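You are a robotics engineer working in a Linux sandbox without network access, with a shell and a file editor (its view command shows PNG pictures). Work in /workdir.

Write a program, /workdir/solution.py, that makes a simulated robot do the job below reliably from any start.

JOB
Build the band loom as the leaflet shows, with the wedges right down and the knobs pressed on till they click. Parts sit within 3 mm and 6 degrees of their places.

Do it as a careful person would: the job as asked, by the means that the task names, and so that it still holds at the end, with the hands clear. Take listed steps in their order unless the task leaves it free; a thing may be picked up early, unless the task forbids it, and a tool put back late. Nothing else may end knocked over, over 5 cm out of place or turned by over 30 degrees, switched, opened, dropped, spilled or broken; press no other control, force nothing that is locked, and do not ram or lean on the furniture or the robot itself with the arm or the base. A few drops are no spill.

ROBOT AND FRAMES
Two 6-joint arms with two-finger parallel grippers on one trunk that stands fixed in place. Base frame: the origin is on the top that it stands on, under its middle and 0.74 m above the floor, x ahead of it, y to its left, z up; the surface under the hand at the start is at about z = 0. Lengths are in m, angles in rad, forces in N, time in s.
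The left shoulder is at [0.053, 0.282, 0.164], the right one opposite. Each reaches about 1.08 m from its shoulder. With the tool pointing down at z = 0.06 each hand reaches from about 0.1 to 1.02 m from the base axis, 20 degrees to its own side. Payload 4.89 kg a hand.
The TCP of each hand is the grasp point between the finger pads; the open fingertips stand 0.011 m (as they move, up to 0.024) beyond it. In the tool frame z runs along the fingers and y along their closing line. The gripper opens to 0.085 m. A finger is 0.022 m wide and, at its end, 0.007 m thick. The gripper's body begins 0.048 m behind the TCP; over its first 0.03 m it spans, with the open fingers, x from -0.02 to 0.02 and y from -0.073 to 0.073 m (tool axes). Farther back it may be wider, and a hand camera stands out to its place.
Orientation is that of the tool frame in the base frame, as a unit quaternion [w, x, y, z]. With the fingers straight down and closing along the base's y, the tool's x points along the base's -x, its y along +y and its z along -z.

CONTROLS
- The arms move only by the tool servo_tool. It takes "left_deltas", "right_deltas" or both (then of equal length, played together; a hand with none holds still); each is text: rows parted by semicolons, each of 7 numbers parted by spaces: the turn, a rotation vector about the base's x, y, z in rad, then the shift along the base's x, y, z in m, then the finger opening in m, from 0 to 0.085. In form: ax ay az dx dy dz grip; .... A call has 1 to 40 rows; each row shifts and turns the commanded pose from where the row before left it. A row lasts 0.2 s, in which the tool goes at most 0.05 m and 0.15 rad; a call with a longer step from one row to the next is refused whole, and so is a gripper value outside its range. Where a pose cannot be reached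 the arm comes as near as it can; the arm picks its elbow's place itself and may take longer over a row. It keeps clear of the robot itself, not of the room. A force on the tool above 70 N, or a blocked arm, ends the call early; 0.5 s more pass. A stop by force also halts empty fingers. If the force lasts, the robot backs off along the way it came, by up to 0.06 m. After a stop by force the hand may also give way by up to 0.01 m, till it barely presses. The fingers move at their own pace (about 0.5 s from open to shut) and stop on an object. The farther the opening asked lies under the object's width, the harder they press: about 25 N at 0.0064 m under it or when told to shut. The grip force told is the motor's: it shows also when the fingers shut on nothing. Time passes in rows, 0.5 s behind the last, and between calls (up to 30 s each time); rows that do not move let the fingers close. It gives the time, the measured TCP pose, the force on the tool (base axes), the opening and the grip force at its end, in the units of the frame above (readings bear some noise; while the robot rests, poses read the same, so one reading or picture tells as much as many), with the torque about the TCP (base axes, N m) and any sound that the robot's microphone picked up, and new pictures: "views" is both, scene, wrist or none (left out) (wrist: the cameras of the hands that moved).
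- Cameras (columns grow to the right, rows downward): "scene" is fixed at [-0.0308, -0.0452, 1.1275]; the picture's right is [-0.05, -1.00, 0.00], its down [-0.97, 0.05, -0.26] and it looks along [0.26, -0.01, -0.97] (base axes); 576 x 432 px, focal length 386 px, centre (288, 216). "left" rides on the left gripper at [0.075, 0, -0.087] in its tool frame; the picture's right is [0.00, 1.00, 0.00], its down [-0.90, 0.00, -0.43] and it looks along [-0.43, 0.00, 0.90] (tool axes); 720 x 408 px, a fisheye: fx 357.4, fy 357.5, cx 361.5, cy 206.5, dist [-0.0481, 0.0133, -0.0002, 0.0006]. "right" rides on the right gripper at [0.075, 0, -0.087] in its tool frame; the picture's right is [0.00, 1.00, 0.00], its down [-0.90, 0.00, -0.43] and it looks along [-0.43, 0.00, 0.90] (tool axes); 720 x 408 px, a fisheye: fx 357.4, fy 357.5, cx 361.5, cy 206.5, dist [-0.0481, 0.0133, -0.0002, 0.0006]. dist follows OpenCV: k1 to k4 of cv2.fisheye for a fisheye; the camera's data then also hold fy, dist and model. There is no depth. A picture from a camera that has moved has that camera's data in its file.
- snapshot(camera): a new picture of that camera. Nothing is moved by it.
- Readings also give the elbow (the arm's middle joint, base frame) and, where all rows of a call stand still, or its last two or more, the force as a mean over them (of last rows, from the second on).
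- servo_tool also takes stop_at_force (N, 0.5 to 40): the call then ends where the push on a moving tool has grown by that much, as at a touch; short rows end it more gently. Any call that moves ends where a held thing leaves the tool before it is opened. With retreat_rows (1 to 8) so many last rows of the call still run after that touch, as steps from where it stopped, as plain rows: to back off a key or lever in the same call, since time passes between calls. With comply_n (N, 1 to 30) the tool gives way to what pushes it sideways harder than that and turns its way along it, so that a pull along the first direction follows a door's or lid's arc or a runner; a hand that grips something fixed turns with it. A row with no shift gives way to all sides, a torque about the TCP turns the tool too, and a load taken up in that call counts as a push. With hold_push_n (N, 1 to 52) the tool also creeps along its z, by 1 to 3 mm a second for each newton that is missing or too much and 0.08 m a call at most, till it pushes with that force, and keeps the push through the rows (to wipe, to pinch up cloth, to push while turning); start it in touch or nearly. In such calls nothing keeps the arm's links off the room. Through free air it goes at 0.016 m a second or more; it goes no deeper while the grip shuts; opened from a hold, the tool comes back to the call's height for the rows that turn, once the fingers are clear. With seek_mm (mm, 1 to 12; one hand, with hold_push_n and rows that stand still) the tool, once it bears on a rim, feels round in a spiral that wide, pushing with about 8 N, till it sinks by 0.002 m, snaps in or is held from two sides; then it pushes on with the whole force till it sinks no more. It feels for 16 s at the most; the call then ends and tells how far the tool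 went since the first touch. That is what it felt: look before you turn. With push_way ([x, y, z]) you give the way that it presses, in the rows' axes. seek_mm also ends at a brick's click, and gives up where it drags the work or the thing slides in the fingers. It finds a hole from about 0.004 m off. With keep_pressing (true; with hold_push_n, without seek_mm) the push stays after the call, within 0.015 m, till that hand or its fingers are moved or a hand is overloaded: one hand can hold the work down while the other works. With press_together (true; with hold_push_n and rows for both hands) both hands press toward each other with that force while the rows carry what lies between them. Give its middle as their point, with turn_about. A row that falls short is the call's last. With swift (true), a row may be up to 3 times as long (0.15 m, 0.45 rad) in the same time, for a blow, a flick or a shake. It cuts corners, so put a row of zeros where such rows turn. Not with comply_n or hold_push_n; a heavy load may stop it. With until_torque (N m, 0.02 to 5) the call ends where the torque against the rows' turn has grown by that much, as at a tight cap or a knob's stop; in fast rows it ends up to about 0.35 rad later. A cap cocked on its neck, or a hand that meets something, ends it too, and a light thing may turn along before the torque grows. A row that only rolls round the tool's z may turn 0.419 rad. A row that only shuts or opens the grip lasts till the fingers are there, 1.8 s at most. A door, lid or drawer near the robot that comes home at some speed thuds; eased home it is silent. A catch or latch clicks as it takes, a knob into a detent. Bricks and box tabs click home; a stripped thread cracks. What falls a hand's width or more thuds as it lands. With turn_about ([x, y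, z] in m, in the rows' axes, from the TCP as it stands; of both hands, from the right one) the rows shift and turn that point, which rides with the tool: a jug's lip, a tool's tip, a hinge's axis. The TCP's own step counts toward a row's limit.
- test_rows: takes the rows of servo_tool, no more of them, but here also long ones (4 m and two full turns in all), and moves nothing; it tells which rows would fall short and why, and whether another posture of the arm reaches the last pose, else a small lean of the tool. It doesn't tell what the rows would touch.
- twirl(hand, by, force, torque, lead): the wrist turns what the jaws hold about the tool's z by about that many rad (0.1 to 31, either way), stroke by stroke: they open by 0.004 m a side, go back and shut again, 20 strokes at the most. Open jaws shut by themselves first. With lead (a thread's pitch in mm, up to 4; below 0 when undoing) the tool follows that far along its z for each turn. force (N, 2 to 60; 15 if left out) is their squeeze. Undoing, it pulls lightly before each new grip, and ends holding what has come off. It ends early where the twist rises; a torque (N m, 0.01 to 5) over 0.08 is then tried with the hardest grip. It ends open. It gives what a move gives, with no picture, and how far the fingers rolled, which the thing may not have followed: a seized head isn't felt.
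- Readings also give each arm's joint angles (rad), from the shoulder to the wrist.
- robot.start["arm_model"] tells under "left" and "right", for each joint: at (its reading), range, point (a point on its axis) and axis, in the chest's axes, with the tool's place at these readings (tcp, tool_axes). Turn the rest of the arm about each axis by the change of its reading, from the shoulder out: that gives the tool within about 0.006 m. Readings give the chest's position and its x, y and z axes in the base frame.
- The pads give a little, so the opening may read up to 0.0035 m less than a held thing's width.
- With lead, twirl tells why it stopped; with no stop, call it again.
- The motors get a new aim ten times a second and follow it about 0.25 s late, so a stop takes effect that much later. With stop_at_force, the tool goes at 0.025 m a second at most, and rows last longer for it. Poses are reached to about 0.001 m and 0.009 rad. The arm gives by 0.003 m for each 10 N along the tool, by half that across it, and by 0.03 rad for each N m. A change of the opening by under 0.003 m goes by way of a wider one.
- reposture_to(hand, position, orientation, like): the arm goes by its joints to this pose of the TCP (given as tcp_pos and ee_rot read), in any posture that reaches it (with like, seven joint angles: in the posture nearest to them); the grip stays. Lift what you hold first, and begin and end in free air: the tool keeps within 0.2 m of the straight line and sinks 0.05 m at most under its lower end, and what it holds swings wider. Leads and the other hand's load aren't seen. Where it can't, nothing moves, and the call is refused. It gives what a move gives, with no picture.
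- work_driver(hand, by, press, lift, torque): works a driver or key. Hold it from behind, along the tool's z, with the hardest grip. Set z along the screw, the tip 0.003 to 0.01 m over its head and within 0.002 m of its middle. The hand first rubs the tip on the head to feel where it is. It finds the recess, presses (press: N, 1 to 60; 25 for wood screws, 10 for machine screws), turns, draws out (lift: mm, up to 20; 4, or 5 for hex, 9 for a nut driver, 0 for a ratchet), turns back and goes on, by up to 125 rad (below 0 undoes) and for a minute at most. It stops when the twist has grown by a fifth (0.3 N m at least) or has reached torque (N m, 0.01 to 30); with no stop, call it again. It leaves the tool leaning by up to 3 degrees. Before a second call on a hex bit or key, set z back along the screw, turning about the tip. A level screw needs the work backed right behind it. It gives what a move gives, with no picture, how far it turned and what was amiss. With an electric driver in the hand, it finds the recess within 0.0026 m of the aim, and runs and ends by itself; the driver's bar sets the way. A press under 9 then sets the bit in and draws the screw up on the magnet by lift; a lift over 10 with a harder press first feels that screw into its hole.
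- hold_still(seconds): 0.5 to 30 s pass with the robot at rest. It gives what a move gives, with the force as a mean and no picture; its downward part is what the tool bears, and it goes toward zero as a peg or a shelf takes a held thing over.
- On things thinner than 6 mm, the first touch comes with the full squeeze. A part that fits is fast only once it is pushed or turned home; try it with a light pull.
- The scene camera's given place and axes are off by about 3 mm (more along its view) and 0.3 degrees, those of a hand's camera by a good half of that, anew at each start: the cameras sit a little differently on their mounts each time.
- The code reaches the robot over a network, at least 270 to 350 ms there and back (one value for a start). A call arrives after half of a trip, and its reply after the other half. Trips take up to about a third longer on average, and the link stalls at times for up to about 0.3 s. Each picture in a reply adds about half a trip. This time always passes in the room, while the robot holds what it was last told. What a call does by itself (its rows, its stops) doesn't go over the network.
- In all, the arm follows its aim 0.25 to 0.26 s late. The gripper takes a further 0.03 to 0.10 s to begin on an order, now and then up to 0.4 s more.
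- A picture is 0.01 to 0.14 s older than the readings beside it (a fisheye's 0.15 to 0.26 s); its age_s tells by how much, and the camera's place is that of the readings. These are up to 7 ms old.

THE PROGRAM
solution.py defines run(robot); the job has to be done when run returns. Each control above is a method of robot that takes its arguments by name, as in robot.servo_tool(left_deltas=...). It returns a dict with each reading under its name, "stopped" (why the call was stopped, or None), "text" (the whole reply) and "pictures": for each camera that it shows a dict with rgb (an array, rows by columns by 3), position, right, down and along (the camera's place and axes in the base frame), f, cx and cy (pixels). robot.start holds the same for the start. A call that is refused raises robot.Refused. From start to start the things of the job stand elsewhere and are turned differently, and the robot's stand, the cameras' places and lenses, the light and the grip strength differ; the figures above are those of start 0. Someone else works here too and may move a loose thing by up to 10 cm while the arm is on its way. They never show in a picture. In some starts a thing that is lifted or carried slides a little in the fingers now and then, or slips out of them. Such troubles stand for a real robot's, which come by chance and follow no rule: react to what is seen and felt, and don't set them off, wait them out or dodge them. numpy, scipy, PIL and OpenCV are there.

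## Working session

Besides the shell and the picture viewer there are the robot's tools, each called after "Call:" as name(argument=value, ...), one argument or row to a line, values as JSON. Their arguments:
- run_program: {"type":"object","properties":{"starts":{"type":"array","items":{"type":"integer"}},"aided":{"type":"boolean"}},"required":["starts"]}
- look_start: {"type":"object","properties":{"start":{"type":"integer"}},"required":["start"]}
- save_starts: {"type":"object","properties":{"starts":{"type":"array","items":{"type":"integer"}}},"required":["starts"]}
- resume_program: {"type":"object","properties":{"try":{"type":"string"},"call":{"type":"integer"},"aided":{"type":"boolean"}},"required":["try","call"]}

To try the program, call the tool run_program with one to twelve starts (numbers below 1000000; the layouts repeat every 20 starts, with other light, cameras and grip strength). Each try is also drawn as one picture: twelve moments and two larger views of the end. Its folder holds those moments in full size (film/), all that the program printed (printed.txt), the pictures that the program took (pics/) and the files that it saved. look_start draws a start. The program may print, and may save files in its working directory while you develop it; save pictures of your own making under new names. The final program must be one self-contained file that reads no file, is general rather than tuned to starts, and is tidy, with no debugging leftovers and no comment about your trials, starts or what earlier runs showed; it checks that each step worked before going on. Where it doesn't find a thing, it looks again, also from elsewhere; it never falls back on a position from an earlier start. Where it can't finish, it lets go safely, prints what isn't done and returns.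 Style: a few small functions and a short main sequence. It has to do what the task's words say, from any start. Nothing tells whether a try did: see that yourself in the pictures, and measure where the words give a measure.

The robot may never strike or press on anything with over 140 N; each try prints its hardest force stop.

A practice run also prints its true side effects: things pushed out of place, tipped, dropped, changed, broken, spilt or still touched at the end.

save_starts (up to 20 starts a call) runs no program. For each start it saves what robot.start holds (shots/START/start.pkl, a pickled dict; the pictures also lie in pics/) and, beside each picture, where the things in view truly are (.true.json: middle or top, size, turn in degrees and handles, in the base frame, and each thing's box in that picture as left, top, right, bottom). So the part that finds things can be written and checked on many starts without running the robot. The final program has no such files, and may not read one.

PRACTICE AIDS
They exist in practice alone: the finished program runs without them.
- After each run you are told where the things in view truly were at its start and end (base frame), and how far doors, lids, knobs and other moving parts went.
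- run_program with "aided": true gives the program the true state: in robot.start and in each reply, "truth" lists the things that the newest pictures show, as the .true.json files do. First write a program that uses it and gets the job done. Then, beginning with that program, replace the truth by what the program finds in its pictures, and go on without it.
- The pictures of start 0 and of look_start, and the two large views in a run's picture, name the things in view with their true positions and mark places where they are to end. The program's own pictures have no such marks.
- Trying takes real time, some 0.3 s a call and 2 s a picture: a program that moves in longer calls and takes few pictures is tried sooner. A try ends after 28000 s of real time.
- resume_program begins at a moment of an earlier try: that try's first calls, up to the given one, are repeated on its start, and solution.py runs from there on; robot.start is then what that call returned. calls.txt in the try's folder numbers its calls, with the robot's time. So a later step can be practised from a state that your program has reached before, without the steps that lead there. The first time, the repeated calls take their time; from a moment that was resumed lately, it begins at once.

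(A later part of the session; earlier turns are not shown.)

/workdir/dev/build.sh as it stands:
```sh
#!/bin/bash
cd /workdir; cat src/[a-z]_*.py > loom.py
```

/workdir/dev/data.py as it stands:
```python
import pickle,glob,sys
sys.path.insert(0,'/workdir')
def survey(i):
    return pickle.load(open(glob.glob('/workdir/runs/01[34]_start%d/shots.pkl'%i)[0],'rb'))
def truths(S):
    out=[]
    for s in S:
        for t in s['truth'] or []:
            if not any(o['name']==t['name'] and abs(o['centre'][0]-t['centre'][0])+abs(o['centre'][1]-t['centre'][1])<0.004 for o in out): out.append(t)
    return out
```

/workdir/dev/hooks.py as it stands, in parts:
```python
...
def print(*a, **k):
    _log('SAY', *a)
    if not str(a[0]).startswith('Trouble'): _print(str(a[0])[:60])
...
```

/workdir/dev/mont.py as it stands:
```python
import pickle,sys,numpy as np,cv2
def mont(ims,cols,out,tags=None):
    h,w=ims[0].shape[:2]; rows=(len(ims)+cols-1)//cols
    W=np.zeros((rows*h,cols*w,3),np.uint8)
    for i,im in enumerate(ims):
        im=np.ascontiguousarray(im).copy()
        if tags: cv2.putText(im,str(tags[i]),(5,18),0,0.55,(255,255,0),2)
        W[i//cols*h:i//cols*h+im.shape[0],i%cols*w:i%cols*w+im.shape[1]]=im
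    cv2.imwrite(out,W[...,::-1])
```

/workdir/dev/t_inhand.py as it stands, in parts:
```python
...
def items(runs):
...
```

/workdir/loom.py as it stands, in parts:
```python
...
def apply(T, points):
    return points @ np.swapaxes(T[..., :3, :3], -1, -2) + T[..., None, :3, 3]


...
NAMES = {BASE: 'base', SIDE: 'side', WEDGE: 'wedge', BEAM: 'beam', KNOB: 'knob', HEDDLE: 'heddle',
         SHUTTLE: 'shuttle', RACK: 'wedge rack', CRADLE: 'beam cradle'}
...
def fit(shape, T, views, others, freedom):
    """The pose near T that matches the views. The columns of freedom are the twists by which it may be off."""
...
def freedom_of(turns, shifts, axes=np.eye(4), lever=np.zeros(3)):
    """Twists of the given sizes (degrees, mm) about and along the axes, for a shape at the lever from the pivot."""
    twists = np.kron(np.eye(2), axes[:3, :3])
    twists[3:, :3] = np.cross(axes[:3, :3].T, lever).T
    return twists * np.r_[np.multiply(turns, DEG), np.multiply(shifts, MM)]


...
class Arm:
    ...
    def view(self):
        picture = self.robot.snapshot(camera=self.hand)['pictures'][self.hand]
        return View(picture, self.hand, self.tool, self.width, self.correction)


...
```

```bash
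cd /workdir; cat src/b_shapes.py src/g_plan.py; cat dev/t_inhand.py
```

```text
# ---------------------------------------------------------------- models of the parts

WOOD, BROWN, RED, BLUE, TEAL, PALE, TABLE = range(7)
OCTAGON = np.array([[1, 0, 0], [0, 1, 0], [0, 0, 1], [0, 0.707, 0.707], [0, 0.707, -0.707]]).T


def block(x0, x1, y0, y1, z0, z1, colour=WOOD, mirror='xy'):
    """A box (mm) together with its mirror images."""
    xs = {(x0, x1), (-x1, -x0)} if 'x' in mirror else {(x0, x1)}
    ys = {(y0, y1), (-y1, -y0)} if 'y' in mirror else {(y0, y1)}
    return [(np.array([x, y, (z0, z1)]).T * MM, colour, False) for x in sorted(xs) for y in sorted(ys)]


def rod(x0, x1, radius, colour=WOOD, z=0):
    """A cylinder (mm) along x."""
    return [(np.array([[x0, -radius, z - radius], [x1, radius, z + radius]]) * MM, colour, True)]


def slabs_of(box, is_round=False):
    """A box's, or the cylinder's in it, extent along the axes of OCTAGON."""
    half = (box[1] - box[0]) / 2
    reach = np.r_[half[0], [0.94 * half[1]] * 4] if is_round else half @ np.abs(OCTAGON)
    return box.mean(0) @ OCTAGON + np.outer([-1, 1], reach)


def box_edges(box, solid):
    """Rows of point, direction, outward normal and radius along those edges that are true corners."""
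    for along, a, b in itertools.product(range(3), (0, 1), (0, 1)):
        u, v, tangent = np.eye(3)[[(along + 1) % 3, (along + 2) % 3, along]]
        length = (box[1] - box[0]) @ tangent
        count = int(np.ceil(length / (4 * MM))) if length > 2 * MM else 0
        start = box[0] * tangent + box[a] * u + box[b] * v
        points = start + np.outer((np.arange(count) + 0.5) / max(count, 1) * length, tangent)
        around = np.array([u + v, u - v, -u + v, -u - v])
        filled = inside(points[:, None] + 0.1 * MM * around, solid)
        for point, quadrants in zip(points, filled):
            if quadrants.sum() % 2:
                yield [*point, *tangent, *unit(-(quadrants @ around)), 0]


def rod_edges(box):
    """The same for a cylinder: its rims, and its outlines as points on the axis with a radius."""
    radius, z = box[1, 1], box[:, 2].mean()
    for x in np.arange(box[0, 0] + 2 * MM, box[1, 0], 4 * MM):
        yield from ([x, 0, z, 1, 0, 0, 0, 0, 0, side * radius] for side in (-1, 1))
    for end, turn in itertools.product((0, 1), np.arange(0, 2 * np.pi, 2 * MM / radius)):
        c, s = np.cos(turn), np.sin(turn)
        yield [box[end, 0], radius * c, z + radius * s, 0, -s, c, 2 * end - 1, c, s, 0]


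class Shape:
    """A part's model: edges to fit, boxes that hide things, and points in and around it."""

    def __init__(self, *pieces, taper=None, footed=False, edges=None):
        self.pieces = pieces = sum(pieces, [])
        self.boxes = np.array([box for box, _, _ in pieces])
        self.slabs = np.array([slabs_of(box, is_round) for box, _, is_round in pieces])
        edges = edges or [rod_edges(box) if is_round else box_edges(box, self.boxes) for box, _, is_round in pieces]
        self.edges = np.unique(np.round([row for rows in edges for row in rows], 6), axis=0)
        if footed:
            self.edges = self.edges[self.edges[:, 2] > 0]  # shadow blurs the edges on the table
        if taper:
            self.edges[:, 0] *= np.interp(self.edges[:, 2] / MM, *taper)
        self.low, self.high = self.boxes[:, 0].min(0), self.boxes[:, 1].max(0)
        self.middle = (self.low + self.high) / 2
        self.outline = lattice(self.low, self.high, 16 * MM)
        self.outline = self.outline[np.isclose(self.outline[:, 2, None], [self.low[2], self.high[2]]).any(1)]
        self.colour, self.core = pieces[0][1], {}
        for box, colour, is_round in pieces:
            half = (box[1] - box[0]) / 2
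            inset = np.minimum(half, 2 * MM + is_round * half * [0, 0.2, 0.2])
            points = lattice(box[0] + inset, box[1] - inset, 4 * MM)
            self.core[colour] = np.vstack([self.core.get(colour, np.empty((0, 3))), points])
        self.core = {colour: RANDOM.permutation(points)[:90] for colour, points in self.core.items()
                     if colour is not None}
        around = RANDOM.uniform(self.low - 12 * MM, self.high + 12 * MM, (4000, 3))
        self.halo = around[inside(around, self.boxes, 12 * MM) & ~inside(around, self.boxes, 5 * MM)][:160]


def joined(firm, shaky=()):
    """One shape made of parts (shape and pose) that stand square to each other. Only the firm ones give edges."""
    pieces = [(np.sort(apply(T, box), 0), *rest) for shape, T in [*firm, *shaky] for box, *rest in shape.pieces]
    edges = []
    for shape, T in firm:
        points, tangents, outward, radii = np.hsplit(shape.edges, [3, 6, 9])
        edges.append(np.c_[apply(T, points), tangents @ T[:3, :3].T, outward @ T[:3, :3].T, radii])
    return Shape(pieces, edges=edges)


BASE = Shape(block(-65, 65, -70, 70, 19, 32, BROWN), block(-52, 52, -62, 62, 0, 19, BROWN),
             block(65, 78, 19, 49, 19, 32, BROWN), block(89, 98, 19, 49, 19, 32, BROWN),
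             block(78, 89, 19, 27, 19, 32, BROWN), block(78, 89, 41, 49, 19, 32, BROWN),
             block(98, 101, 22, 46, 21, 30, BROWN), block(-55, 55, -66, -48, 32, 32.4, RED, 'x'), footed=True)
SIDE = Shape(block(-112, 112, -16, 16, 0, 8), block(-112, 112, -7, 7, 8, 17),
             block(-18, 18, -7, 7, 17, 33.5), block(50, 112, -7, 7, 17, 33.5),
             block(-112, 112, -7, 7, 33.5, 40), block(4.5, 58.5, -7, 7, 40, 66),
             block(58.5, 65.5, -7, 7, 40, 48), block(65.5, 85.25, -7, 7, 40, 66),
             block(85.25, 98.75, -7, 7, 40, 46), block(98.75, 112, -7, 7, 40, 66), footed=True)
WEDGE = Shape(block(-6, 6, -4, 4, 0, 22, RED), block(-9, 9, -4, 4, 22, 78, RED),
              taper=([21.9, 22, 78], [1, 0.97, 1.22]))
BEAM = Shape(rod(-50.5, 50.5, 11.6, PALE), rod(-64, -50.5, 11.3), rod(50.5, 64, 11.3), rod(-85.5, -64, 6),
             rod(64, 85.5, 6), rod(85.5, 101, 5, None))
KNOB = Shape(rod(-8, 8, 19, BLUE), rod(-8, 8, 6, BLUE))
HEDDLE = Shape(block(51.5, 63.5, -7, 7, 0, 84), block(-51.5, 51.5, -6, 6, 70, 84),
               block(-51.5, 51.5, -5, 5, 0, 12.5), block(63.5, 86, -4, 4, 0, 30),
               block(-51.5, 51.5, -1, 1, 12.5, 70, None))
SHUTTLE = Shape(rod(-59.5, 59.5, 6.5, TEAL, 6.5), rod(-59.5, 59.5, 6.5, TEAL, 20.1),
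                block(-59.5, 59.5, -6.4, 6.4, 6.5, 20.1, TEAL), block(59.5, 85, -3, 3, 0.8, 25.8, BROWN))
RACK = Shape(block(-95, 95, -52.5, -22.5, 0, 28, WOOD, 'x'), block(65.5, 79.5, -22.5, 52.5, 0, 28, WOOD, 'x'),
             footed=True)
CRADLE = Shape(block(65.5, 79.5, -70, 70, 0, 25), block(-65.5, 65.5, 21, 33, 0, 7), footed=True)
RACK_PARTS = ([(WEDGE, pose(x * MM, -37.5 * MM, 6 * MM)) for x in (-75, -25, 25, 75)]
              + [(RACK, pose()), (HEDDLE, pose(0, 32.5 * MM, 8 * MM))])
FULL_RACK = joined(RACK_PARTS)
NAMES = {BASE: 'base', SIDE: 'side', WEDGE: 'wedge', BEAM: 'beam', KNOB: 'knob', HEDDLE: 'heddle',
         SHUTTLE: 'shuttle', RACK: 'wedge rack', CRADLE: 'beam cradle'}

# Ways to lie, as z, pitch and roll: those in which a part may be put on the table, and further ones.
UPRIGHT = (0, 0, 0)
STANDS = {SIDE: [UPRIGHT], WEDGE: [(8 * MM, 87.7 * DEG, 0)], BEAM: [(11 * MM, 0, 0)],
          KNOB: [(8 * MM, np.pi / 2, 0), (19 * MM, 0, 0)], HEDDLE: [UPRIGHT], SHUTTLE: [UPRIGHT]}
RESTS = {SIDE: [(16 * MM, 0, 98 * DEG)], WEDGE: [(6 * MM, 0, 0), (4 * MM, 0, np.pi / 2)], BEAM: [(20.5 * MM, 0, 0)],
         HEDDLE: [(8 * MM, 0, 0), (7 * MM, 0, np.pi / 2)], SHUTTLE: [(9.5 * MM, 0, 0), (6 * MM, 0, np.pi / 2)]}


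def finger_tip(opening):
    """How far the fingertips stand beyond the TCP."""
    return np.interp(opening, [0.02, 0.04, 0.06, 0.085], [0.0242, 0.0225, 0.0189, 0.0111])


def hand_boxes(opening):
    """The gripper in the tool frame: fingers, links and body."""
    half, tip = opening / 2 / MM, finger_tip(opening) / MM
    pieces = (block(-11, 11, half, half + 7, tip - 38, tip) + block(-11, 11, half, half + 13, tip - 40, tip - 7)
              + block(-15, 15, half, half + 32, tip - 60, tip - 42) + block(-20, 20, -70, 70, -88, tip - 62))
    return np.array([box for box, _, _ in pieces])


@lru_cache
def hand_hull(opening):
    """Points on the whole hand with its camera."""
    rear = block(60, 99, -25, 25, -118, -86, mirror='') + block(-55, 40, -20, 20, -124, -86, mirror='')
    boxes = [box for box, _, _ in rear + block(-38, 38, -38, 38, -170, -100)]
    return np.vstack([lattice(*box, 13 * MM if box[1, 2] > -0.02 else 25 * MM) for box in hand_boxes(opening)]
                     + [lattice(*box, 40 * MM) for box in boxes])


# ---------------------------------------------------------------- how the parts are held and where they belong

Grasp = namedtuple('Grasp', 'tool width opening')
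Plan = namedtuple('Plan', 'cost hand grasp source_turn target_turn')


def grasps(tips, width, opening, leans=(0, 20, -20), yaw=0, roll=0):
    """Grasps in a part's frame, with the fingertips at tips (mm; one or more values for each axis),
    leaning (degrees) about their closing line."""
    frames = [pose(*np.multiply(tip, MM), yaw * DEG, 0, roll * DEG) @ pose(pitch=lean * DEG)
              for tip in itertools.product(*map(np.atleast_1d, tips)) for lean in leans]
    return [Grasp(frame @ flip @ DOWN @ pose(z=-finger_tip(width * MM)), width * MM, opening * MM)
            for frame in frames for flip in HALF_TURNS]


GRASPS = {
    BASE: grasps(((-88, 88), (-34, 34), 16), 30, 46, [0]),
    SIDE: grasps((0, 0, 40), 14, 36),
    WEDGE: grasps((0, 0, 61), 8, 28, [0]) + grasps((0, 0, 66), 8, 28, (20, -20, 45, -45)),
    BEAM: grasps((0, 0, -7), 22, 36, [0]) + grasps((0, 0, -5), 22, 36, (20, -20)),
    KNOB: grasps((3, 0, -5), 39, 51, [0]) + grasps((-1.3, 0, -7.8), 39, 51, [-45]) + grasps((5, 0, 0), 39, 53, [-90]),
    HEDDLE: grasps((0, 0, 67), 12, 32),
    SHUTTLE: grasps((0, 0, 14), 11, 22, (0, 20, -20, 40, -40))}
SPARES = {  # to fetch a part from where there is no room for those
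    SIDE: grasps(((-32, 32, -75, 75), 0, 48), 14, 24, (0, 25, -25)),
    WEDGE: grasps((-3, 0, (14, 40, 66)), 8, 18, (90, 65, 115)),
    BEAM: grasps(((-45, 0, 45), 0, -3), 22, 31, (0, 30, -30)) + grasps(((-78, 78), 0, -6), 12, 22, [0]),
    KNOB: grasps((0, 0, 0), 39, 46, (-20, -65)),
    HEDDLE: grasps(((-35, 0, 35), 0, 72), 12, 22, (0, 30, -30)),
    SHUTTLE: grasps(((-45, 45), 0, 14), 11, 20, (0, 30, -30))}
TOPPLED = {  # near an end, to pass it to the other hand
    SIDE: grasps(((-45, 45, -75, 75), 2, 33), 66, 80, roll=90),
    WEDGE: grasps((0, -2.5, (32, 41)), 18, 28, [90], 90) + grasps((0, 1, 36), 18, 28, (70, 110), 90),
    HEDDLE: grasps(((-77, 77), 3, 15), 30, 42, roll=90),
    SHUTTLE: grasps(((-45, 45, -73, 73), 3, 13.3), 26, 38, roll=90)}
PRESSES = [grasp._replace(tool=pose(yaw=yaw * DEG) @ grasp.tool) for yaw in range(0, 360, 40)  # with shut fingers
           for grasp in grasps((0, 0, 0), 0, 0, [0])[:1] + grasps((-9.5, 0, 5.5), 0, 0, [30])]
HANDLES = {KNOB: grasps((12, 0, -3), 39, 49, [0]) + grasps((6, 0, -7), 39, 49, (-25, -45)),  # to slide a part by
           HEDDLE: GRASPS[HEDDLE], SHUTTLE: GRASPS[SHUTTLE]}
PINCHES = {y: grasps((84.5, y * 67.5, 44), 30, 58, [0], 90) for y in (-1, 1)}  # of a knob against its side
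TURNS = {BASE: HALF_TURNS[:1], BEAM: HALF_TURNS[:1],  # the turns that leave a shape the same
         KNOB: np.array([flip @ pose(roll=roll * DEG) for flip in HALF_TURNS for roll in range(0, 360, 20)])}


def turns_of(shape):
    return TURNS.get(shape, HALF_TURNS)


class Place:
    """Where a part belongs in the base's frame (mm, degrees), how far out and up from there it begins to go
    in (entry) and is looked at before (hover), and after what lead a part that slides on has caught."""

    def __init__(self, shape, x, y, z, yaw, entry, hover, lead=0):
        self.shape, self.home, self.lead = shape, pose(x * MM, y * MM, z * MM, yaw * DEG), lead * MM
        self.entry, self.hover = (pose(np.sign(x) * out * MM, 0, up * MM) @ self.home for out, up in (entry, hover))
        self.way = unit(self.home[:3, 3] - self.entry[:3, 3])
        self.overshoot = (1 if shape is KNOB else 3) * MM


STEPS = [[Place(SIDE, x, 0, 0, 90, (41.5, 0), (56, 8), 14) for x in (-72.6, 72.6)],
         [Place(WEDGE, x, y, 10, 90, (0, 25), (6, 34)) for x in (-84, 84) for y in (-34, 34)],
         [Place(BEAM, 0, y, 52, 0, (0, 26), (0, 35)) for y in (-92, 92)],
         [Place(KNOB, 92.7, y, 52, 0, (20, 0), (30, 0), 9) for y in (-92, 92)],
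         [Place(HEDDLE, 0, 0, 40, 0, (0, 31), (0, 39))],
         [Place(SHUTTLE, 0, -62, 47.6, 0, (0, 24), (0, 32))]]
SITE = Shape(block(-144, 144, -114, 114, 0, 66))  # the room that the building takes


@lru_cache
def loom_with(places):
    """The shape of the base with parts in those places."""
    parts = [(BASE, pose())] + [(place.shape, place.home) for place in places]
    firm = BASE, SIDE, WEDGE
    return joined([part for part in parts if part[0] in firm], [part for part in parts if part[0] not in firm])


def grasp_costs(choices, turns, places, terrain):
    """The strain by place, hand, grasp and turn."""
    turned = (places[:, None] @ turns).reshape(-1, 4, 4)
    costs = [[strain(hand, turned @ grasp.tool, grasp.opening, terrain) for grasp in choices] for hand in HANDS]
    return np.reshape(costs, (2, len(choices), len(places), len(turns))).transpose(2, 0, 1, 3)


def costs_at(shape, choices, places, terrain):
    """The strain by place, hand and grasp, with the shape turned as suits best."""
    return grasp_costs(choices, turns_of(shape), places, terrain).min(-1)


@lru_cache
def meets_loom(place):
    """By grasp and turn, whether the hand at the place would meet the parts of the steps before."""
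    base, earlier = pose(0.3), itertools.takewhile(lambda step: place not in step, STEPS)
    terrain = Terrain(0, [(BASE, base)] + [(other.shape, base @ other.home) for step in earlier for other in step])
    homes = base @ place.home @ turns_of(place.shape)
    return np.array([terrain.lifts(apply(homes @ grasp.tool, hand_hull(grasp.opening)))[:, 0] > -2 * MM
                     for grasp in GRASPS[place.shape]])


def costs_into(place, bases, terrain):
    """The strain of setting a part in the place, by the base's pose, hand and grasp."""
    choices = GRASPS[place.shape], turns_of(place.shape)
    costs = np.maximum(*(grasp_costs(*choices, bases @ T, terrain) for T in (place.hover, place.home)))
    return np.where(meets_loom(place), np.inf, costs).min(-1)


def plan_move(shape, source, targets, terrain, choices=None, hands=HANDS):
    """The best of the hands and grasps to take the shape from the source through the targets."""
    turns, choices = turns_of(shape), choices or GRASPS[shape]
    costs = grasp_costs(choices, turns, np.array([source, *targets]), terrain)
    plans = []
    for (h, hand), (g, grasp) in itertools.product(enumerate(HANDS), enumerate(choices)):
        first, last = (links_of(hand, T @ turns @ grasp.tool)[1] for T in (source, targets[-1]))
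        total = costs[0, h, g][:, None] + costs[1:, h, g].max(0) + 0.5 * np.abs(first[:, None] - last)
        a, b = np.unravel_index(total.argmin(), total.shape)
        plans.append(Plan(total[a, b], hand, grasp, turns[a], turns[b]))
    return min((plan for plan in plans if plan.hand in hands), key=lambda plan: plan.cost)


def overlaps(shape, T, other, places, margin=8 * MM):
    """For each of the other's places, whether the shape at T stands within the margin of it."""
    points = apply(inv(places) @ T, shape.outline)
    points[..., 2] = other.middle[2]
    return inside(points, np.array([[other.low, other.high]]), margin).any(-1)


def free_spot(shape, choices, first, onward, near, terrain):
    """A spot on the table near a point that suits the costs (by hand and grasp) of the first pick, made
    with one of the choices, and of the onward move."""
    numbers = RANDOM.uniform([0.1, -0.8, 0, -np.pi, 0, 0], [0.52, 0.6, 0, np.pi, 0, 0], (15000, 6))
    numbers[:, [2, 4, 5]] = RANDOM.choice(STANDS[shape], len(numbers))
    spots = poses(numbers)
    crowded = terrain.lifts(apply(spots, shape.outline) * [1, 1, 0]) > 0
    costs = 8 * norm(spots[:, :2, 3] - near[:2], axis=1) + crowded @ [100, 100, 5, 2]
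    some = np.union1d(*(np.argsort(costs + RANDOM.uniform(0, luck, len(costs)))[:250] for luck in (3, 60)))
    down, up = (costs_at(shape, these, spots[some], terrain) for these in (choices, GRASPS[shape]))
    costs = (costs[some] + (first + down).min((1, 2)) + np.minimum((up + onward).min((1, 2)), 20)
             + np.minimum(up, 10).mean((1, 2)))
    if costs.min() > 100:
        raise Trouble(f'there is no way to move the {NAMES[shape]}')
    return spots[some[costs.argmin()]]


def best_slide(shape, T, terrain):
    """The shift along the table, with nothing in its way, after which the shape is easiest to grip."""
    shifts = lattice((-0.06, -0.06, 0), (0.06, 0.06, 0), 0.02)
    shifts = shifts[norm(shifts, axis=1) > 0.03]
    ways = apply(T, shape.outline) + np.linspace(0.2 * shifts, shifts, 5, axis=1)[:, :, None]
    slides = poses(np.c_[shifts, 0 * shifts])
    costs = costs_at(shape, GRASPS[shape] + SPARES[shape] + TOPPLED.get(shape, []), slides @ T, terrain).min((1, 2))
    blocked = (terrain.lifts(ways) > 0).mean(1) @ [200, 4, 2, 1]
    return slides[np.argmin(np.minimum(costs, 20) + blocked + 20 * norm(shifts, axis=1))]


def drag_path(start, sites, count=8):
    """The base's poses on the straight way to each of the sites."""
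    ends = np.array([[*T[:3, 3], heading(start) + wrapped(heading(T) - heading(start)), 0, 0] for T in [start, *sites]])
    return poses(np.linspace(ends[0], ends[1:], count, axis=1))


def room_costs(base, sites, loose, terrain):
    """For each site, what it costs to drag the base there and to clear the way and the room."""
    swept, shifts = drag_path(base, sites)[:, 1:], np.abs(sites - base)[:, :2]
    dragged = shifts.max((1, 2)) > 1e-6
    costs = 1.5 * dragged + 15 * norm(shifts[..., 3], axis=1) + 1.7 * norm(shifts[..., 0], axis=1)
    costs += (terrain.lifts(apply(sites, SITE.outline[::2]) * [1, 1, 0]) > 0) @ [100, 20, 2, 1]
    costs += 100 * (terrain.lifts(apply(swept, BASE.outline[::3]) * [1, 1, 0])[..., 1] > 0).any(1)
    for shape, T in loose:
        in_way = overlaps(shape, T, BASE, swept).any(1) & dragged
        costs += np.maximum(in_way * (4 if shape is SIDE else 2), overlaps(shape, T, SITE, sites))
    return costs


def work_costs(sites, sources, terrain):
    """For each site, the strain of all the steps there."""
    costs = [grasp_costs(pinches, TURNS[BASE], sites, terrain).min((1, 2, 3)) for pinches in PINCHES.values()]
    for step in STEPS:
        shape = step[0].shape
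        first = costs_at(shape, GRASPS[shape], np.array([T for kind, T in sources if kind is shape]), terrain).min(0)
        first = np.minimum(first, 8) + 8 * np.isinf(first).all(1, keepdims=True)  # with a new grip, or hand
        costs += [(costs_into(place, sites, terrain) + (shape is not KNOB) * first).min((1, 2)) for place in step]
    return 0.5 * np.minimum(costs, 100).sum(0)


def choose_site(base, loose, sources, terrain):
    """Where the base is best built on: near where it is, with room and reach for every step and few of
    the loose things in the way. The terrain holds neither them nor the base."""
    def score(numbers):
        return -room_costs(base, poses(numbers), loose, terrain) - work_costs(poses(numbers), sources, terrain)

    spread = np.array([0.06, 0.09, 0, 0.9, 0, 0])
    numbers = np.tile([*base[:3, 3], heading(base), 0, 0], (4000, 1))
    numbers[1:] += RANDOM.normal(size=(3999, 6)) * spread
    costs = np.concatenate([room_costs(base, poses(some), loose, terrain) for some in np.split(numbers, 8)])
    numbers = numbers[np.union1d(np.argsort(costs + RANDOM.uniform(0, 20, len(costs)))[:160], 0)]
    return pose(*climb(score, numbers[np.argsort(-score(numbers))[:4]], spread / 6, rounds=3, tries=10)[0])


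from viz import *
TN={BASE:'loom base',SIDE:'loom side',WEDGE:'loom wedge',BEAM:'loom beam',KNOB:'beam knob',HEDDLE:'heddle',SHUTTLE:'stick shuttle'}
def items(runs):
    for d in sorted(sum([glob.glob('/workdir/runs/%03d_*'%r) for r in runs],[])):
        if not os.path.exists(d+'/dump.pkl'): continue
        D=Dump(d); prev=None
        for k,f in enumerate(D.F):
            if f['who']=='take': prev=f['shape']; first=True
            if f['who']!='loom_f' and f['who']!='loom_frame' or not first: continue
            first=False; v=D.V[f['views'][0]]
            if not v['truth']: continue
            sh=SH[prev]; O=[(SH[n],T) for n,T in f['others']]
            j=min((j for j,(s,T) in enumerate(O) if s is sh),key=lambda j:norm(apply(O[j][1],sh.middle[None])[0]-v['tool'][:3,3])); T=O.pop(j)[1]
            if D.F[k-1]['who']=='hand': T=D.F[k-1]['T']
            c=apply(T,sh.middle[None])[0]; L=[np.array(t['centre']) for t in v['truth'] if t['name']==TN[sh]]
            if not L: continue
            tr=min(L,key=lambda p:norm(p-c)); lo=loom_with(tuple(sum(STEPS,[])[i] for i in f['places']))
            bt=[np.array(t['centre']) for t in v['truth'] if t['name']=='loom base']
            yield os.path.basename(d),v['call'],sh,T,D,f['views'][0],O+[(lo,f['result'][0])],tr
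if __name__=='__main__':
    from collections import defaultdict
    A=defaultdict(list)
    for d,call,sh,T,D,k,O,tr in items([25,26,27,28,29]):
        tool=D.V[k]['tool']; e=(tr-apply(T,sh.middle[None])[0])@tool[:3,:3]*1000
        A[NAMES[sh]].append(e)
        if abs(e[0])>3.5 or abs(e[2])>2.2: print(d,call,NAMES[sh],e.round(1))
    for n,e in A.items(): print(n,len(e),np.median(e,0).round(1),(1.48*np.median(abs(e-np.median(e,0)),0)).round(1))
```

```bash
cd /workdir; cat dev/hooks.py; cat dev/brief.py; cat dev/t_cases.py
```

```text
# ======================= development hooks
import pickle as _pk, time as _tm, sys as _sys, traceback as _tb
_LOG = open('log.txt', 'w'); _VIEWS = []; _FITS = []; _ST = dict(truth=None, calls=0, t=0)
def _log(*a): __import__('builtins').print('[%d]' % _ST['calls'], *a, file=_LOG, flush=True)
def _r(v, k=1000, d=1): return ' '.join(('%.' + str(d) + 'f') % (x * k) for x in np.ravel(v))
_TN = {BASE: 'loom base', SIDE: 'loom side', WEDGE: 'loom wedge', BEAM: 'loom beam', KNOB: 'beam knob', HEDDLE: 'heddle', SHUTTLE: 'stick shuttle', RACK: 'wedge holder', CRADLE: 'beam holder'}
def _nm(shape): return NAMES.get(shape, 'kit' if shape is FULL_RACK else 'loom')
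def _terr(shape, T, views):
    if shape not in NAMES: shape = RACK if shape is FULL_RACK else BASE
    c = apply(T, shape.middle[None])[0]
    L = [np.array(t['centre']) for v in views for t in (v.truth or []) if t['name'] == _TN[shape]]
    if not L: return ''
    return 'err ' + _r(c - min(L, key=lambda p: norm(p - c)), d=0)
class _Robot:
    def __init__(s, r): s.r = r; s.start = r.start; s.Refused = r.Refused
    def __getattr__(s, n):
        def f(**k):
            d = getattr(s.r, n)(**k); _ST['calls'] += 1
            if d.get('pictures'): _ST['truth'] = d.get('truth')
            if 't' in d: _ST['t'] = d['t']; _ST['last'] = d
            extra = [l[:110] for l in d.get('text', '').split('\n') if l.startswith('heard') or 'reach' in l]
            if d.get('stopped') or extra: _log('      !', str(d.get('stopped'))[:60], extra)
            return d
        return f
_view = Arm.view
def _v(s):
    v = _view(s); v.truth = _ST['truth']; v.index = len(_VIEWS); v.hand = s.hand
    _VIEWS.append(dict(pic={k: x for k, x in v.picture.items() if k != 'rgb'}, tool=v.tool, opening=v.opening, hand=s.hand, truth=v.truth, call=_ST['calls']))
    return v
Arm.view = _v
_fit = fit
def fit(shape, T, views, others, freedom):
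    f = _fit(shape, T, views, others, freedom); who = _sys._getframe(1).f_code.co_name
    if who in ('refit', 'look_in_hand', 'loom_frame'):
        up = _sys._getframe(2).f_code.co_name.replace('approach', 'take') if who == 'refit' else 'hand' if who == 'look_in_hand' else 'notch'
        d = twist_between(T, f.pose); m = apply(f.pose, shape.middle[None]) - apply(T, shape.middle[None])
        _log('    fit#%d %s %s v%s q%.2f n%d d %s / %s' % (len(_FITS), up[:6], _nm(shape), ','.join(str(v.index) for v in views), f.quality, f.count, _r(m @ T[:3, :3]), _r(d[:3] @ T[:3, :3], 1 / DEG)), _terr(shape, f.pose, views))
        _FITS.append(dict(who=up, shape=_nm(shape), places=[sum(STEPS, []).index(t.place) for t in _ST['bench'].mounted()], T=T, views=[v.index for v in views], cams=[v.camera for v in views], others=[(NAMES[s], P) for s, P in others], freedom=freedom, result=tuple(f)))
    return f
def _wrap(obj, name, before=None, after=None):
    f = obj[name] if isinstance(obj, dict) else getattr(obj, name)
    def g(*a, **k):
        if before: _log(before(*a, **k))
        r = f(*a, **k)
        if after: _log(after(r, *a, **k))
        return r
    g.__name__ = name
    obj.__setitem__(name, g) if isinstance(obj, dict) else setattr(obj, name, g)
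_G = globals()
_wrap(_G, 'search', after=lambda r, s, vol, *a: '  search %s q%.2f n%d at %s %s' % (_nm(s), r.quality, r.count, _r(r.pose[:3, 3], d=0), _terr(s, r.pose, vol.views)))
_wrap(_G, 'calibrate', after=lambda r, T, v: 'calibrate %s %s' % (['%s | %s' % (_r(twist_between(np.eye(4), c)[:3]), _r(c[:3, 3])) for c in r[1].values()], _terr(BASE, r[0], sum(v.values(), []))))
_wrap(_G, 'choose_site', after=lambda r, base, *a: 'site %s %d' % (_r((r - base)[:2, 3], d=0), wrapped(heading(r) - heading(base)) / DEG))
_wrap(_G, 'pick', before=lambda b, t, p: 'PICK %s %s at %s lean %d cost %.1f t=%d cpu=%d' % (NAMES[t.shape], p.hand, _r(t.pose[:3, 3], d=0), np.arccos(np.clip(-(t.pose @ p.source_turn @ p.grasp.tool)[2, 2], -1, 1)) / DEG, p.cost, _ST['t'], _tm.process_time()))
_wrap(_G, 'stand_up', before=lambda b, t, *a: 'STAND UP ' + NAMES[t.shape])
_wrap(_G, 'nudge', before=lambda b, t: 'NUDGE %s at %s' % (NAMES[t.shape], _r(t.pose[:3, 3], d=0)), after=lambda r, b, t: '  nudged to ' + _r(t.pose[:3, 3], d=0))
_wrap(_G, 'set_down', before=lambda b, T, *a: '  set down at ' + _r(T[:3, 3], d=0))
_wrap(_G, 'put_aside', before=lambda b, t: 'ASIDE ' + NAMES[t.shape])
_wrap(_G, 'insert', before=lambda b, p, t: '  insert %s' % _r(p.home[:3, 3], d=0))
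_wrap(_G, 'inspect', before=lambda b: 'INSPECT')
_wrap(_G, 'click_knob', before=lambda b, k: 'CLICK')
_wrap(_G, 'catches', after=lambda r, *a: '    catches %s' % r)
_wrap(_G, 'find_wall', after=lambda r, *a: 'wall %.3f' % r)
_print = print
def print(*a, **k):
    _log('SAY', *a)
    if not str(a[0]).startswith('Trouble'): _print(str(a[0])[:60])
_isin = Bench.seat
def _ii(b, t, p, *a):
    d = deviation(t.shape, t.pose, b.base.pose @ p.home); r = _isin(b, t, p, *a)
    if norm(d[0]) < 0.03: _log('  seat %s %s %s / %.1f' % (NAMES[t.shape], r, _r(d[0]), d[1] / DEG))
    return r
Bench.seat = _ii
_wrap(_G, 'centre', before=lambda b, t: 'CENTRE %s %.1f' % (NAMES[t.shape], t.shift * 1000))
_bi = Bench.__init__
def _b(s, r): _ST['bench'] = s; _bi(s, r)
Bench.__init__ = _b
_wrap(Arm, 'push', after=lambda r, s, sh, *a: '    push %.0f left %.1f f %s' % (norm(sh) * 1000, r * 1000, _r(_ST['last'][s.hand + '_ft_force'], 1)))
_wrap(Arm, 'wiggle', after=lambda r, s, sh: '    wiggle %.1f -> z %.1f f %s' % (sh * 1000, s.held.pose[2, 3] * 1000, _r(_ST['last'][s.hand + '_ft_force'], 1)))
_wrap(Arm, 'grip', after=lambda r, s, o: '    grip %.0f -> %.1f' % (o * 1000, s.width * 1000))
_wrap(Arm, 'bring', after=lambda r, s, g: '    bring %s' % _r(twist_between(s.held.pose, g)))
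_mg = Bench.map_ground
def _m(s, vol):
    _mg(s, vol); h = np.maximum(np.maximum(s.fixed, s.clutter), heights_of(s.solids()))
    cv2.imwrite('ground.png', (np.sqrt(np.clip(h / 0.27, 0, 1)) * 255).astype(np.uint8)[::-1, ::-1])
Bench.map_ground = _m
_run = run
def run(robot):
    try: _run(_Robot(robot))
    except Exception: _log('CRASH', _tb.format_exc()); print('CRASH')
    _log('END t=%d cpu=%d' % (_ST['t'], _tm.process_time()))
    _pk.dump(dict(views=_VIEWS, fits=_FITS), open('dump.pkl', 'wb'))
MAX_TROUBLES = 7

# ---- practice drops: DROPS = {shape name: (nth carry, share of the path, knock)}; chosen by the start's layout
DROPS = {}
_CNT = {}
_travel = Bench.travel
def _tv(b, goal):
    arm = b.arm
    if not (arm.held and DROPS and _sys._getframe(1).f_code.co_name == 'mount'): return _travel(b, goal)
    n = NAMES[arm.held.shape]; _CNT[n] = _CNT.get(n, 0) + 1
    if n not in DROPS or _CNT[n] != DROPS[n][0]: return _travel(b, goal)
    rng = np.random.default_rng(int(abs(_ST['t']) * 1000) % 100000)
    share = DROPS[n][1] or rng.uniform(0.25, 1.0); f0 = arm.follow
    def f1(path, step=0.04):
        del arm.follow
        k = max(1, min(len(path) - 1, int(share * len(path)))); rows = arm.twists(path[:k], step)
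        while len(rows) > 30: arm.send(rows[:30]); rows = rows[30:]
        more = arm.twists(path[:k + 1], step)[-1:] if False else rows[-1:]
        txt = '; '.join(' '.join('%.6f' % v for v in [*r, o]) for r, o in [(r, 0) for r in rows] + [(more[0] * 0.5, arm.grasp.width + 0.012)] + [(more[0] * 0.2, arm.grasp.width + 0.012)] * 2)
        arm.read(arm.robot.servo_tool(**{arm.hand + '_deltas': txt})); arm.aim = arm.tool
        arm.held.pose = arm.tool @ arm.offset; _log('DROP', n, 'share %.2f at' % share, _r(arm.held.pose[:3, 3], d=0)); arm.held = None
        raise Trouble('the %s was dropped for practice' % n)
    arm.follow = f1
    return _travel(b, goal)
Bench.travel = _tv
"""condensed log: brief.py RUN:START [from call] [to call]"""
import sys,re,glob
run,start=sys.argv[1].split(':'); lo=int(sys.argv[2]) if len(sys.argv)>2 else 0; hi=int(sys.argv[3]) if len(sys.argv)>3 else 9999
out=[]
for l in open('/workdir/runs/%03d_start%s/log.txt'%(int(run),start)):
    m=re.match(r'\[(\d+)\]\s+(.*)',l)
    if not m: out.append(l.strip()); continue
    c,t=int(m.group(1)),m.group(2)
    if not lo<=c<=hi: continue
    if t.startswith('PICK'): w=t.split(); out.append('%s%s%s'%(w[2][0].upper(),w[1][:2],'' if w[8]=='0' else '/'+w[8]))
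    elif t.startswith('search') and c>50: w=t.split(); out.append('(%s %s @%s e%s)'%(w[1][:2],[x for x in w if x.startswith('q')][0],','.join(w[w.index('at')+1:w.index('at')+4]),','.join(w[w.index('err')+1:]) if 'err' in w else '?'))
    elif t.startswith('SAY'): out.append('[%d]%s\n'%(c,t[4:].replace('Trouble: the ','!').replace('Trouble: ','!')) if 'practice' not in t else '')
    elif t.startswith('DROP'): out.append('\n[%d]%s'%(c,t))
    elif t.startswith(('STAND','NUDGE','ASIDE','CLICK','INSPECT','CENTRE')): out.append(t.split()[0].lower())
    elif t.startswith(('CRASH','END','site')): out.append(t)
print(' '.join(out))
from t_tumble import *
ids=sys.argv[1:] 
for c in C:
    if ids and c['id'] not in ids and not (ids==['hard'] and c['id'] in HARD): continue
    sh,V,others,vol=load(c); t=time.time(); at=pose(*c['at']); out=[]
    for k in range(2):
        f=search(sh,vol,others,[],at); e=norm(apply(f.pose,sh.middle[None])[0]-c['centre'])*1000
        out.append('q%.2f e%.0f'%(f.quality,e))
        if e<5 or f.quality<0.45: break
        vol.erase(sh,f.pose); others=others+[(sh,f.pose)]
    print(c['id'],c['name'],*out,'%.0fs'%(time.time()-t),'' if e<5 and f.quality>GOOD_FIT else 'MISS',end=' | ',flush=True)
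```

```bash
cd /workdir; sed -i "s/D=Dump(d); prev=None/D=Dump(d); prev=None; first=False/" dev/t_inhand.py; bash dev/build.sh; OMP_NUM_THREADS=1 PYTHONPATH=dev timeout 550 python dev/t_inhand.py 2>&1 | tail -60; cat dev/viz.py
```

```text
Traceback (most recent call last):
  File "/workdir/dev/t_inhand.py", line 1, in <module>
    from viz import *
  File "/workdir/dev/viz.py", line 2, in <module>
    from loom import *
  File "/workdir/loom.py", line 13, in <module>
    import cv2
ModuleNotFoundError: No module named 'cv2'
import sys,pickle,glob; sys.path[:0]=['/workdir','/workdir/dev']
from loom import *
from mont import mont
from data import *
import loom
def truth_pose(t):
    n=t['name']; c=np.array(t['centre']); y=t['yaw']*DEG
    M={'loom base':(BASE,0),'loom side':(SIDE,90),'loom wedge':(WEDGE,90),'loom beam':(BEAM,90),'beam knob':(KNOB,0),'heddle':(HEDDLE,0),'stick shuttle':(SHUTTLE,0),'wedge holder':(RACK,90),'beam holder':(CRADLE,90)}
    if n not in M: return None
    s,o=M[n]; y+=o*DEG
    if s is BEAM and np.cos(y)>0: y+=np.pi
    if s is RACK and np.cos(y)<0: y+=np.pi
    T=pose(*c,y,pitch=np.pi/2 if s is KNOB else 0)@pose(*-s.middle)
    if s in (BASE,SIDE,RACK,CRADLE): T[2,3]=0
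    return s,T
def view_of(s,corr=np.eye(4)): return View(s['pic'],s['hand'],s['T'],s.get('width',0.085),corr)
def draw(view,things,which=None,zoom=2,crop=None):
    im=cv2.resize(view.picture['rgb'],None,fx=zoom,fy=zoom,interpolation=cv2.INTER_CUBIC); allp=[]
    for k,(s,T) in enumerate(things):
        if which is not None and k not in which: continue
        P,_=visible_edges(s,T,view,things[:k]+things[k+1:])
        px=(view.project(P)+0.5)*zoom-0.5; allp.append(px)
        for p in px: cv2.circle(im,(int(p[0]*8),int(p[1]*8)),6,(0,255,0),-1,cv2.LINE_AA,3)
    if crop and allp and len(np.vstack(allp)):
        a=np.vstack(allp); c=(a.min(0)+a.max(0))/2; w,h=crop
        x=int(np.clip(c[0]-w/2,0,im.shape[1]-w)); y=int(np.clip(c[1]-h/2,0,im.shape[0]-h)); im=im[y:y+h,x:x+w]
    elif crop: im=im[:crop[1],:crop[0]]
    return im
NAME={id(getattr(loom,n)):n for n in 'BASE SIDE WEDGE BEAM KNOB HEDDLE SHUTTLE RACK CRADLE'.split()}
def load(run):
    S=pickle.load(open(glob.glob('/workdir/runs/%03d_*'%run)[0]+'/shots.pkl','rb'))
    for s in S:
        if 'T' not in s:
            s['T']=np.eye(4); s['T'][:3,:3]=s['R']; s['T'][:3,3]=s['p']
    return S
import json,os
from PIL import Image
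def rundir(run,start=None): return glob.glob('/workdir/runs/%03d_start%s'%(run,'*' if start is None else start))[0]
class Dump:
    def __init__(s,d):
        s.d=d; D=pickle.load(open(d+'/dump.pkl','rb')); s.V=D['views']; s.F=D['fits']
        s.files=[f for f in sorted(glob.glob(d+'/pics/*.png'),key=lambda f:int(os.path.basename(f).split('_')[0])) if not os.path.basename(f).startswith('000')]
        s.corr={}
        for f in s.F:
            for k,c in zip(f['views'],f['cams']): s.corr[s.V[k]['hand']]=inv(camera_pose(s.V[k]['pic']))@c
    def view(s,k):
        v=s.V[k]; p=dict(v['pic'],rgb=np.array(Image.open(s.files[k]).convert('RGB')))
        w=View(p,v['hand'],v['tool'],v['opening'],s.corr.get(v['hand'],np.eye(4))); w.truth=v['truth']; w.hand=v['hand']; return w
    def fit(s,k):
        f=s.F[k]; return (loom_with(tuple(sum(STEPS,[])[i] for i in f['places'])) if f['shape']=='loom' else SH[f['shape']]),f['T'],[s.view(i) for i in f['views']],[(SH[n],T) for n,T in f['others']],f['freedom']
    def show(s,k,T=None,zoom=2,crop=(700,500)):
        sh,T0,V,O,fr=s.fit(k); T=s.F[k]['result'][0] if T is None else T
        return [draw(v,[(sh,T)]+O,[0],zoom,crop) for v in V]
SH={n:s for s,n in NAMES.items()}
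def save(ims,cols=2):
    while len(ims)%cols: ims.append(ims[0]*0)
    cv2.imwrite('/workdir/a.png',np.vstack([np.hstack(ims[k:k+cols]) for k in range(0,len(ims),cols)])[...,::-1])
```

```bash
cd /workdir; echo $PYTHONPATH; OMP_NUM_THREADS=1 timeout 550 python dev/t_inhand.py 2>&1 | tail -60
```

```text
029_start123 243 shuttle [-0.4 -0.1  9.5]
029_start128 174 wedge [0.3 0.4 3. ]
029_start128 211 beam [-0.9 -0.5  4. ]
029_start130 114 wedge [-0.3  0.   2.9]
029_start130 195 knob [ 1.7 -0.1 -2.3]
029_start137 68 side [ 4.8 -0.2  9.7]
029_start137 308 shuttle [-1.3 -0.   2.9]
side 55 [ 0.5  0.  -0.1] [0.8 0.3 0.4]
wedge 103 [ 0.3  0.  -0.2] [0.8 0.4 0.3]
beam 48 [ 0.7 -0.   0.6] [1.3 0.4 0.5]
knob 45 [ 0.6 -0.  -0.6] [1.3 0.4 0.6]
heddle 19 [ 0.4 -0.1 -0. ] [0.8 0.5 0.3]
shuttle 21 [ 0.6 -0.1 -0.1] [0.6 0.2 0.5]
```

```bash
cd /workdir; cat > dev/t_inhand2.py <<'E'
from t_inhand import *
from collections import defaultdict
A=defaultdict(list); n=0
for d,call,sh,T,D,k,O,tr in items([27,28,29]):
    tool=D.V[k]['tool']; e=(tr-apply(T,sh.middle[None])[0])@tool[:3,:3]*1000
    big=abs(e[0])>3.5 or abs(e[2])>2.2; n+=1
    v=D.view(k); lever=T[:3,3]-tool[:3,3]; R=[]
    for fr in ([0.5,2,0.5],[1.5,0.4,2.5]),([0.5,3,0.5],[2.5,0.4,5]),([0.3,0.3,0.3],[0.7,0.4,0.5]):
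        f=fit(sh,T,[v],O,freedom_of(*fr,tool,lever)); e2=(tr-apply(f.pose,sh.middle[None])[0])@tool[:3,:3]*1000
        R.append([f.quality,e2[0],e2[2]])
    A[NAMES[sh]].append([e[0],e[2],*np.ravel(R)])
    if big or abs(R[1][2])>2.5 or abs(R[1][1])>3.5: print(d,call,NAMES[sh],e[[0,2]].round(1),np.round(R,2).tolist())
for n,a in A.items():
    a=np.array(a); print(n,len(a),'med',np.median(a,0).round(2),'\n     mad',(1.48*np.median(abs(a-np.median(a,0)),0)).round(2))
E
OMP_NUM_THREADS=1 timeout 570 python dev/t_inhand2.py 2>&1 | tail -70
```

```text
027_start88 197 wedge [-0.2 -0.1] [[0.35, 1.69, 2.03], [0.48, 2.3, 2.6], [0.22, -0.08, -0.09]]
027_start88 210 beam [0.3 1. ] [[0.37, 1.88, 2.66], [0.39, 1.64, 4.46], [0.32, 1.92, 1.19]]
027_start91 242 shuttle [0.9 0.2] [[0.55, -0.87, -1.24], [0.54, -0.73, -2.93], [0.47, 0.36, 0.08]]
028_start119 173 wedge [ 0.8 -1.5] [[0.13, 0.32, -2.39], [0.08, 0.3, -2.5], [0.03, 0.76, -1.53]]
028_start119 236 beam [-1.5 -0.3] [[0.44, -0.05, 1.84], [0.47, -0.07, 2.99], [0.35, 0.47, 0.03]]
029_start123 243 shuttle [-0.4  9.5] [[0.49, 0.69, 9.12], [0.48, 0.71, 8.43], [0.45, 0.29, 9.56]]
029_start128 174 wedge [0.3 3. ] [[0.42, -0.48, 2.18], [0.44, 0.44, 2.02], [0.25, 0.26, 2.98]]
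029_start128 198 beam [0.3 1.1] [[0.51, 1.76, 2.58], [0.52, 1.63, 3.39], [0.5, 1.86, 1.33]]
029_start128 211 beam [-0.9  4. ] [[0.39, -0.2, -0.95], [0.43, 0.48, -1.91], [0.27, 0.0, 4.09]]
029_start128 282 heddle [-0.7 -0.1] [[0.27, 0.8, 1.37], [0.33, -4.13, 3.04], [0.27, 0.27, -0.05]]
029_start130 114 wedge [-0.3  2.9] [[0.51, -1.05, 1.32], [0.55, -1.12, 1.3], [0.4, -0.47, 2.88]]
029_start130 195 knob [ 1.7 -2.3] [[0.57, 1.36, -0.95], [0.58, 1.26, -0.79], [0.44, 2.02, -2.03]]
029_start135 148 beam [1.9 1. ] [[0.37, 1.03, 1.25], [0.45, -1.62, 9.12], [0.31, 1.1, 0.96]]
029_start137 68 side [4.8 9.7] [[0.28, 7.85, 4.08], [0.39, 7.91, 2.06], [0.24, 5.38, 9.78]]
029_start137 308 shuttle [-1.3  2.9] [[0.62, 0.33, 2.55], [0.64, 0.44, 1.89], [0.24, -0.7, 2.92]]
side 47 med [ 0.59 -0.1   0.62  0.47  0.5   0.61  0.48  0.53  0.52  0.36 -0.03] 
     mad [0.63 0.44 0.07 1.24 0.54 0.08 1.28 0.63 0.11 1.11 0.35]
wedge 87 med [ 0.29 -0.2   0.48  0.81  0.04  0.49  0.78  0.27  0.37  0.39 -0.17] 
     mad [0.73 0.3  0.08 0.75 0.49 0.08 0.92 0.89 0.11 0.7  0.3 ]
beam 39 med [ 0.86  0.5   0.43  0.98  0.35  0.45  0.88 -0.07  0.41  0.99  0.55] 
     mad [1.44 0.53 0.09 1.11 0.89 0.08 1.14 1.19 0.11 1.16 0.53]
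knob 37 med [ 0.82 -0.59  0.48  0.5   0.05  0.5   0.55  0.05  0.43  0.72 -0.4 ] 
     mad [1.33 0.58 0.08 0.74 0.81 0.08 0.83 0.82 0.09 0.69 0.58]
heddle 15 med [ 0.38 -0.01  0.53  0.01  0.13  0.57 -0.11  0.63  0.44  0.27 -0.03] 
     mad [0.74 0.28 0.22 0.96 0.42 0.17 0.87 1.06 0.26 0.88 0.19]
shuttle 17 med [ 0.64  0.1   0.52  0.04  0.28  0.5  -0.03  1.57  0.42  0.29  0.08] 
     mad [0.61 0.44 0.07 0.97 0.93 0.07 0.81 0.95 0.09 0.3  0.37]
```

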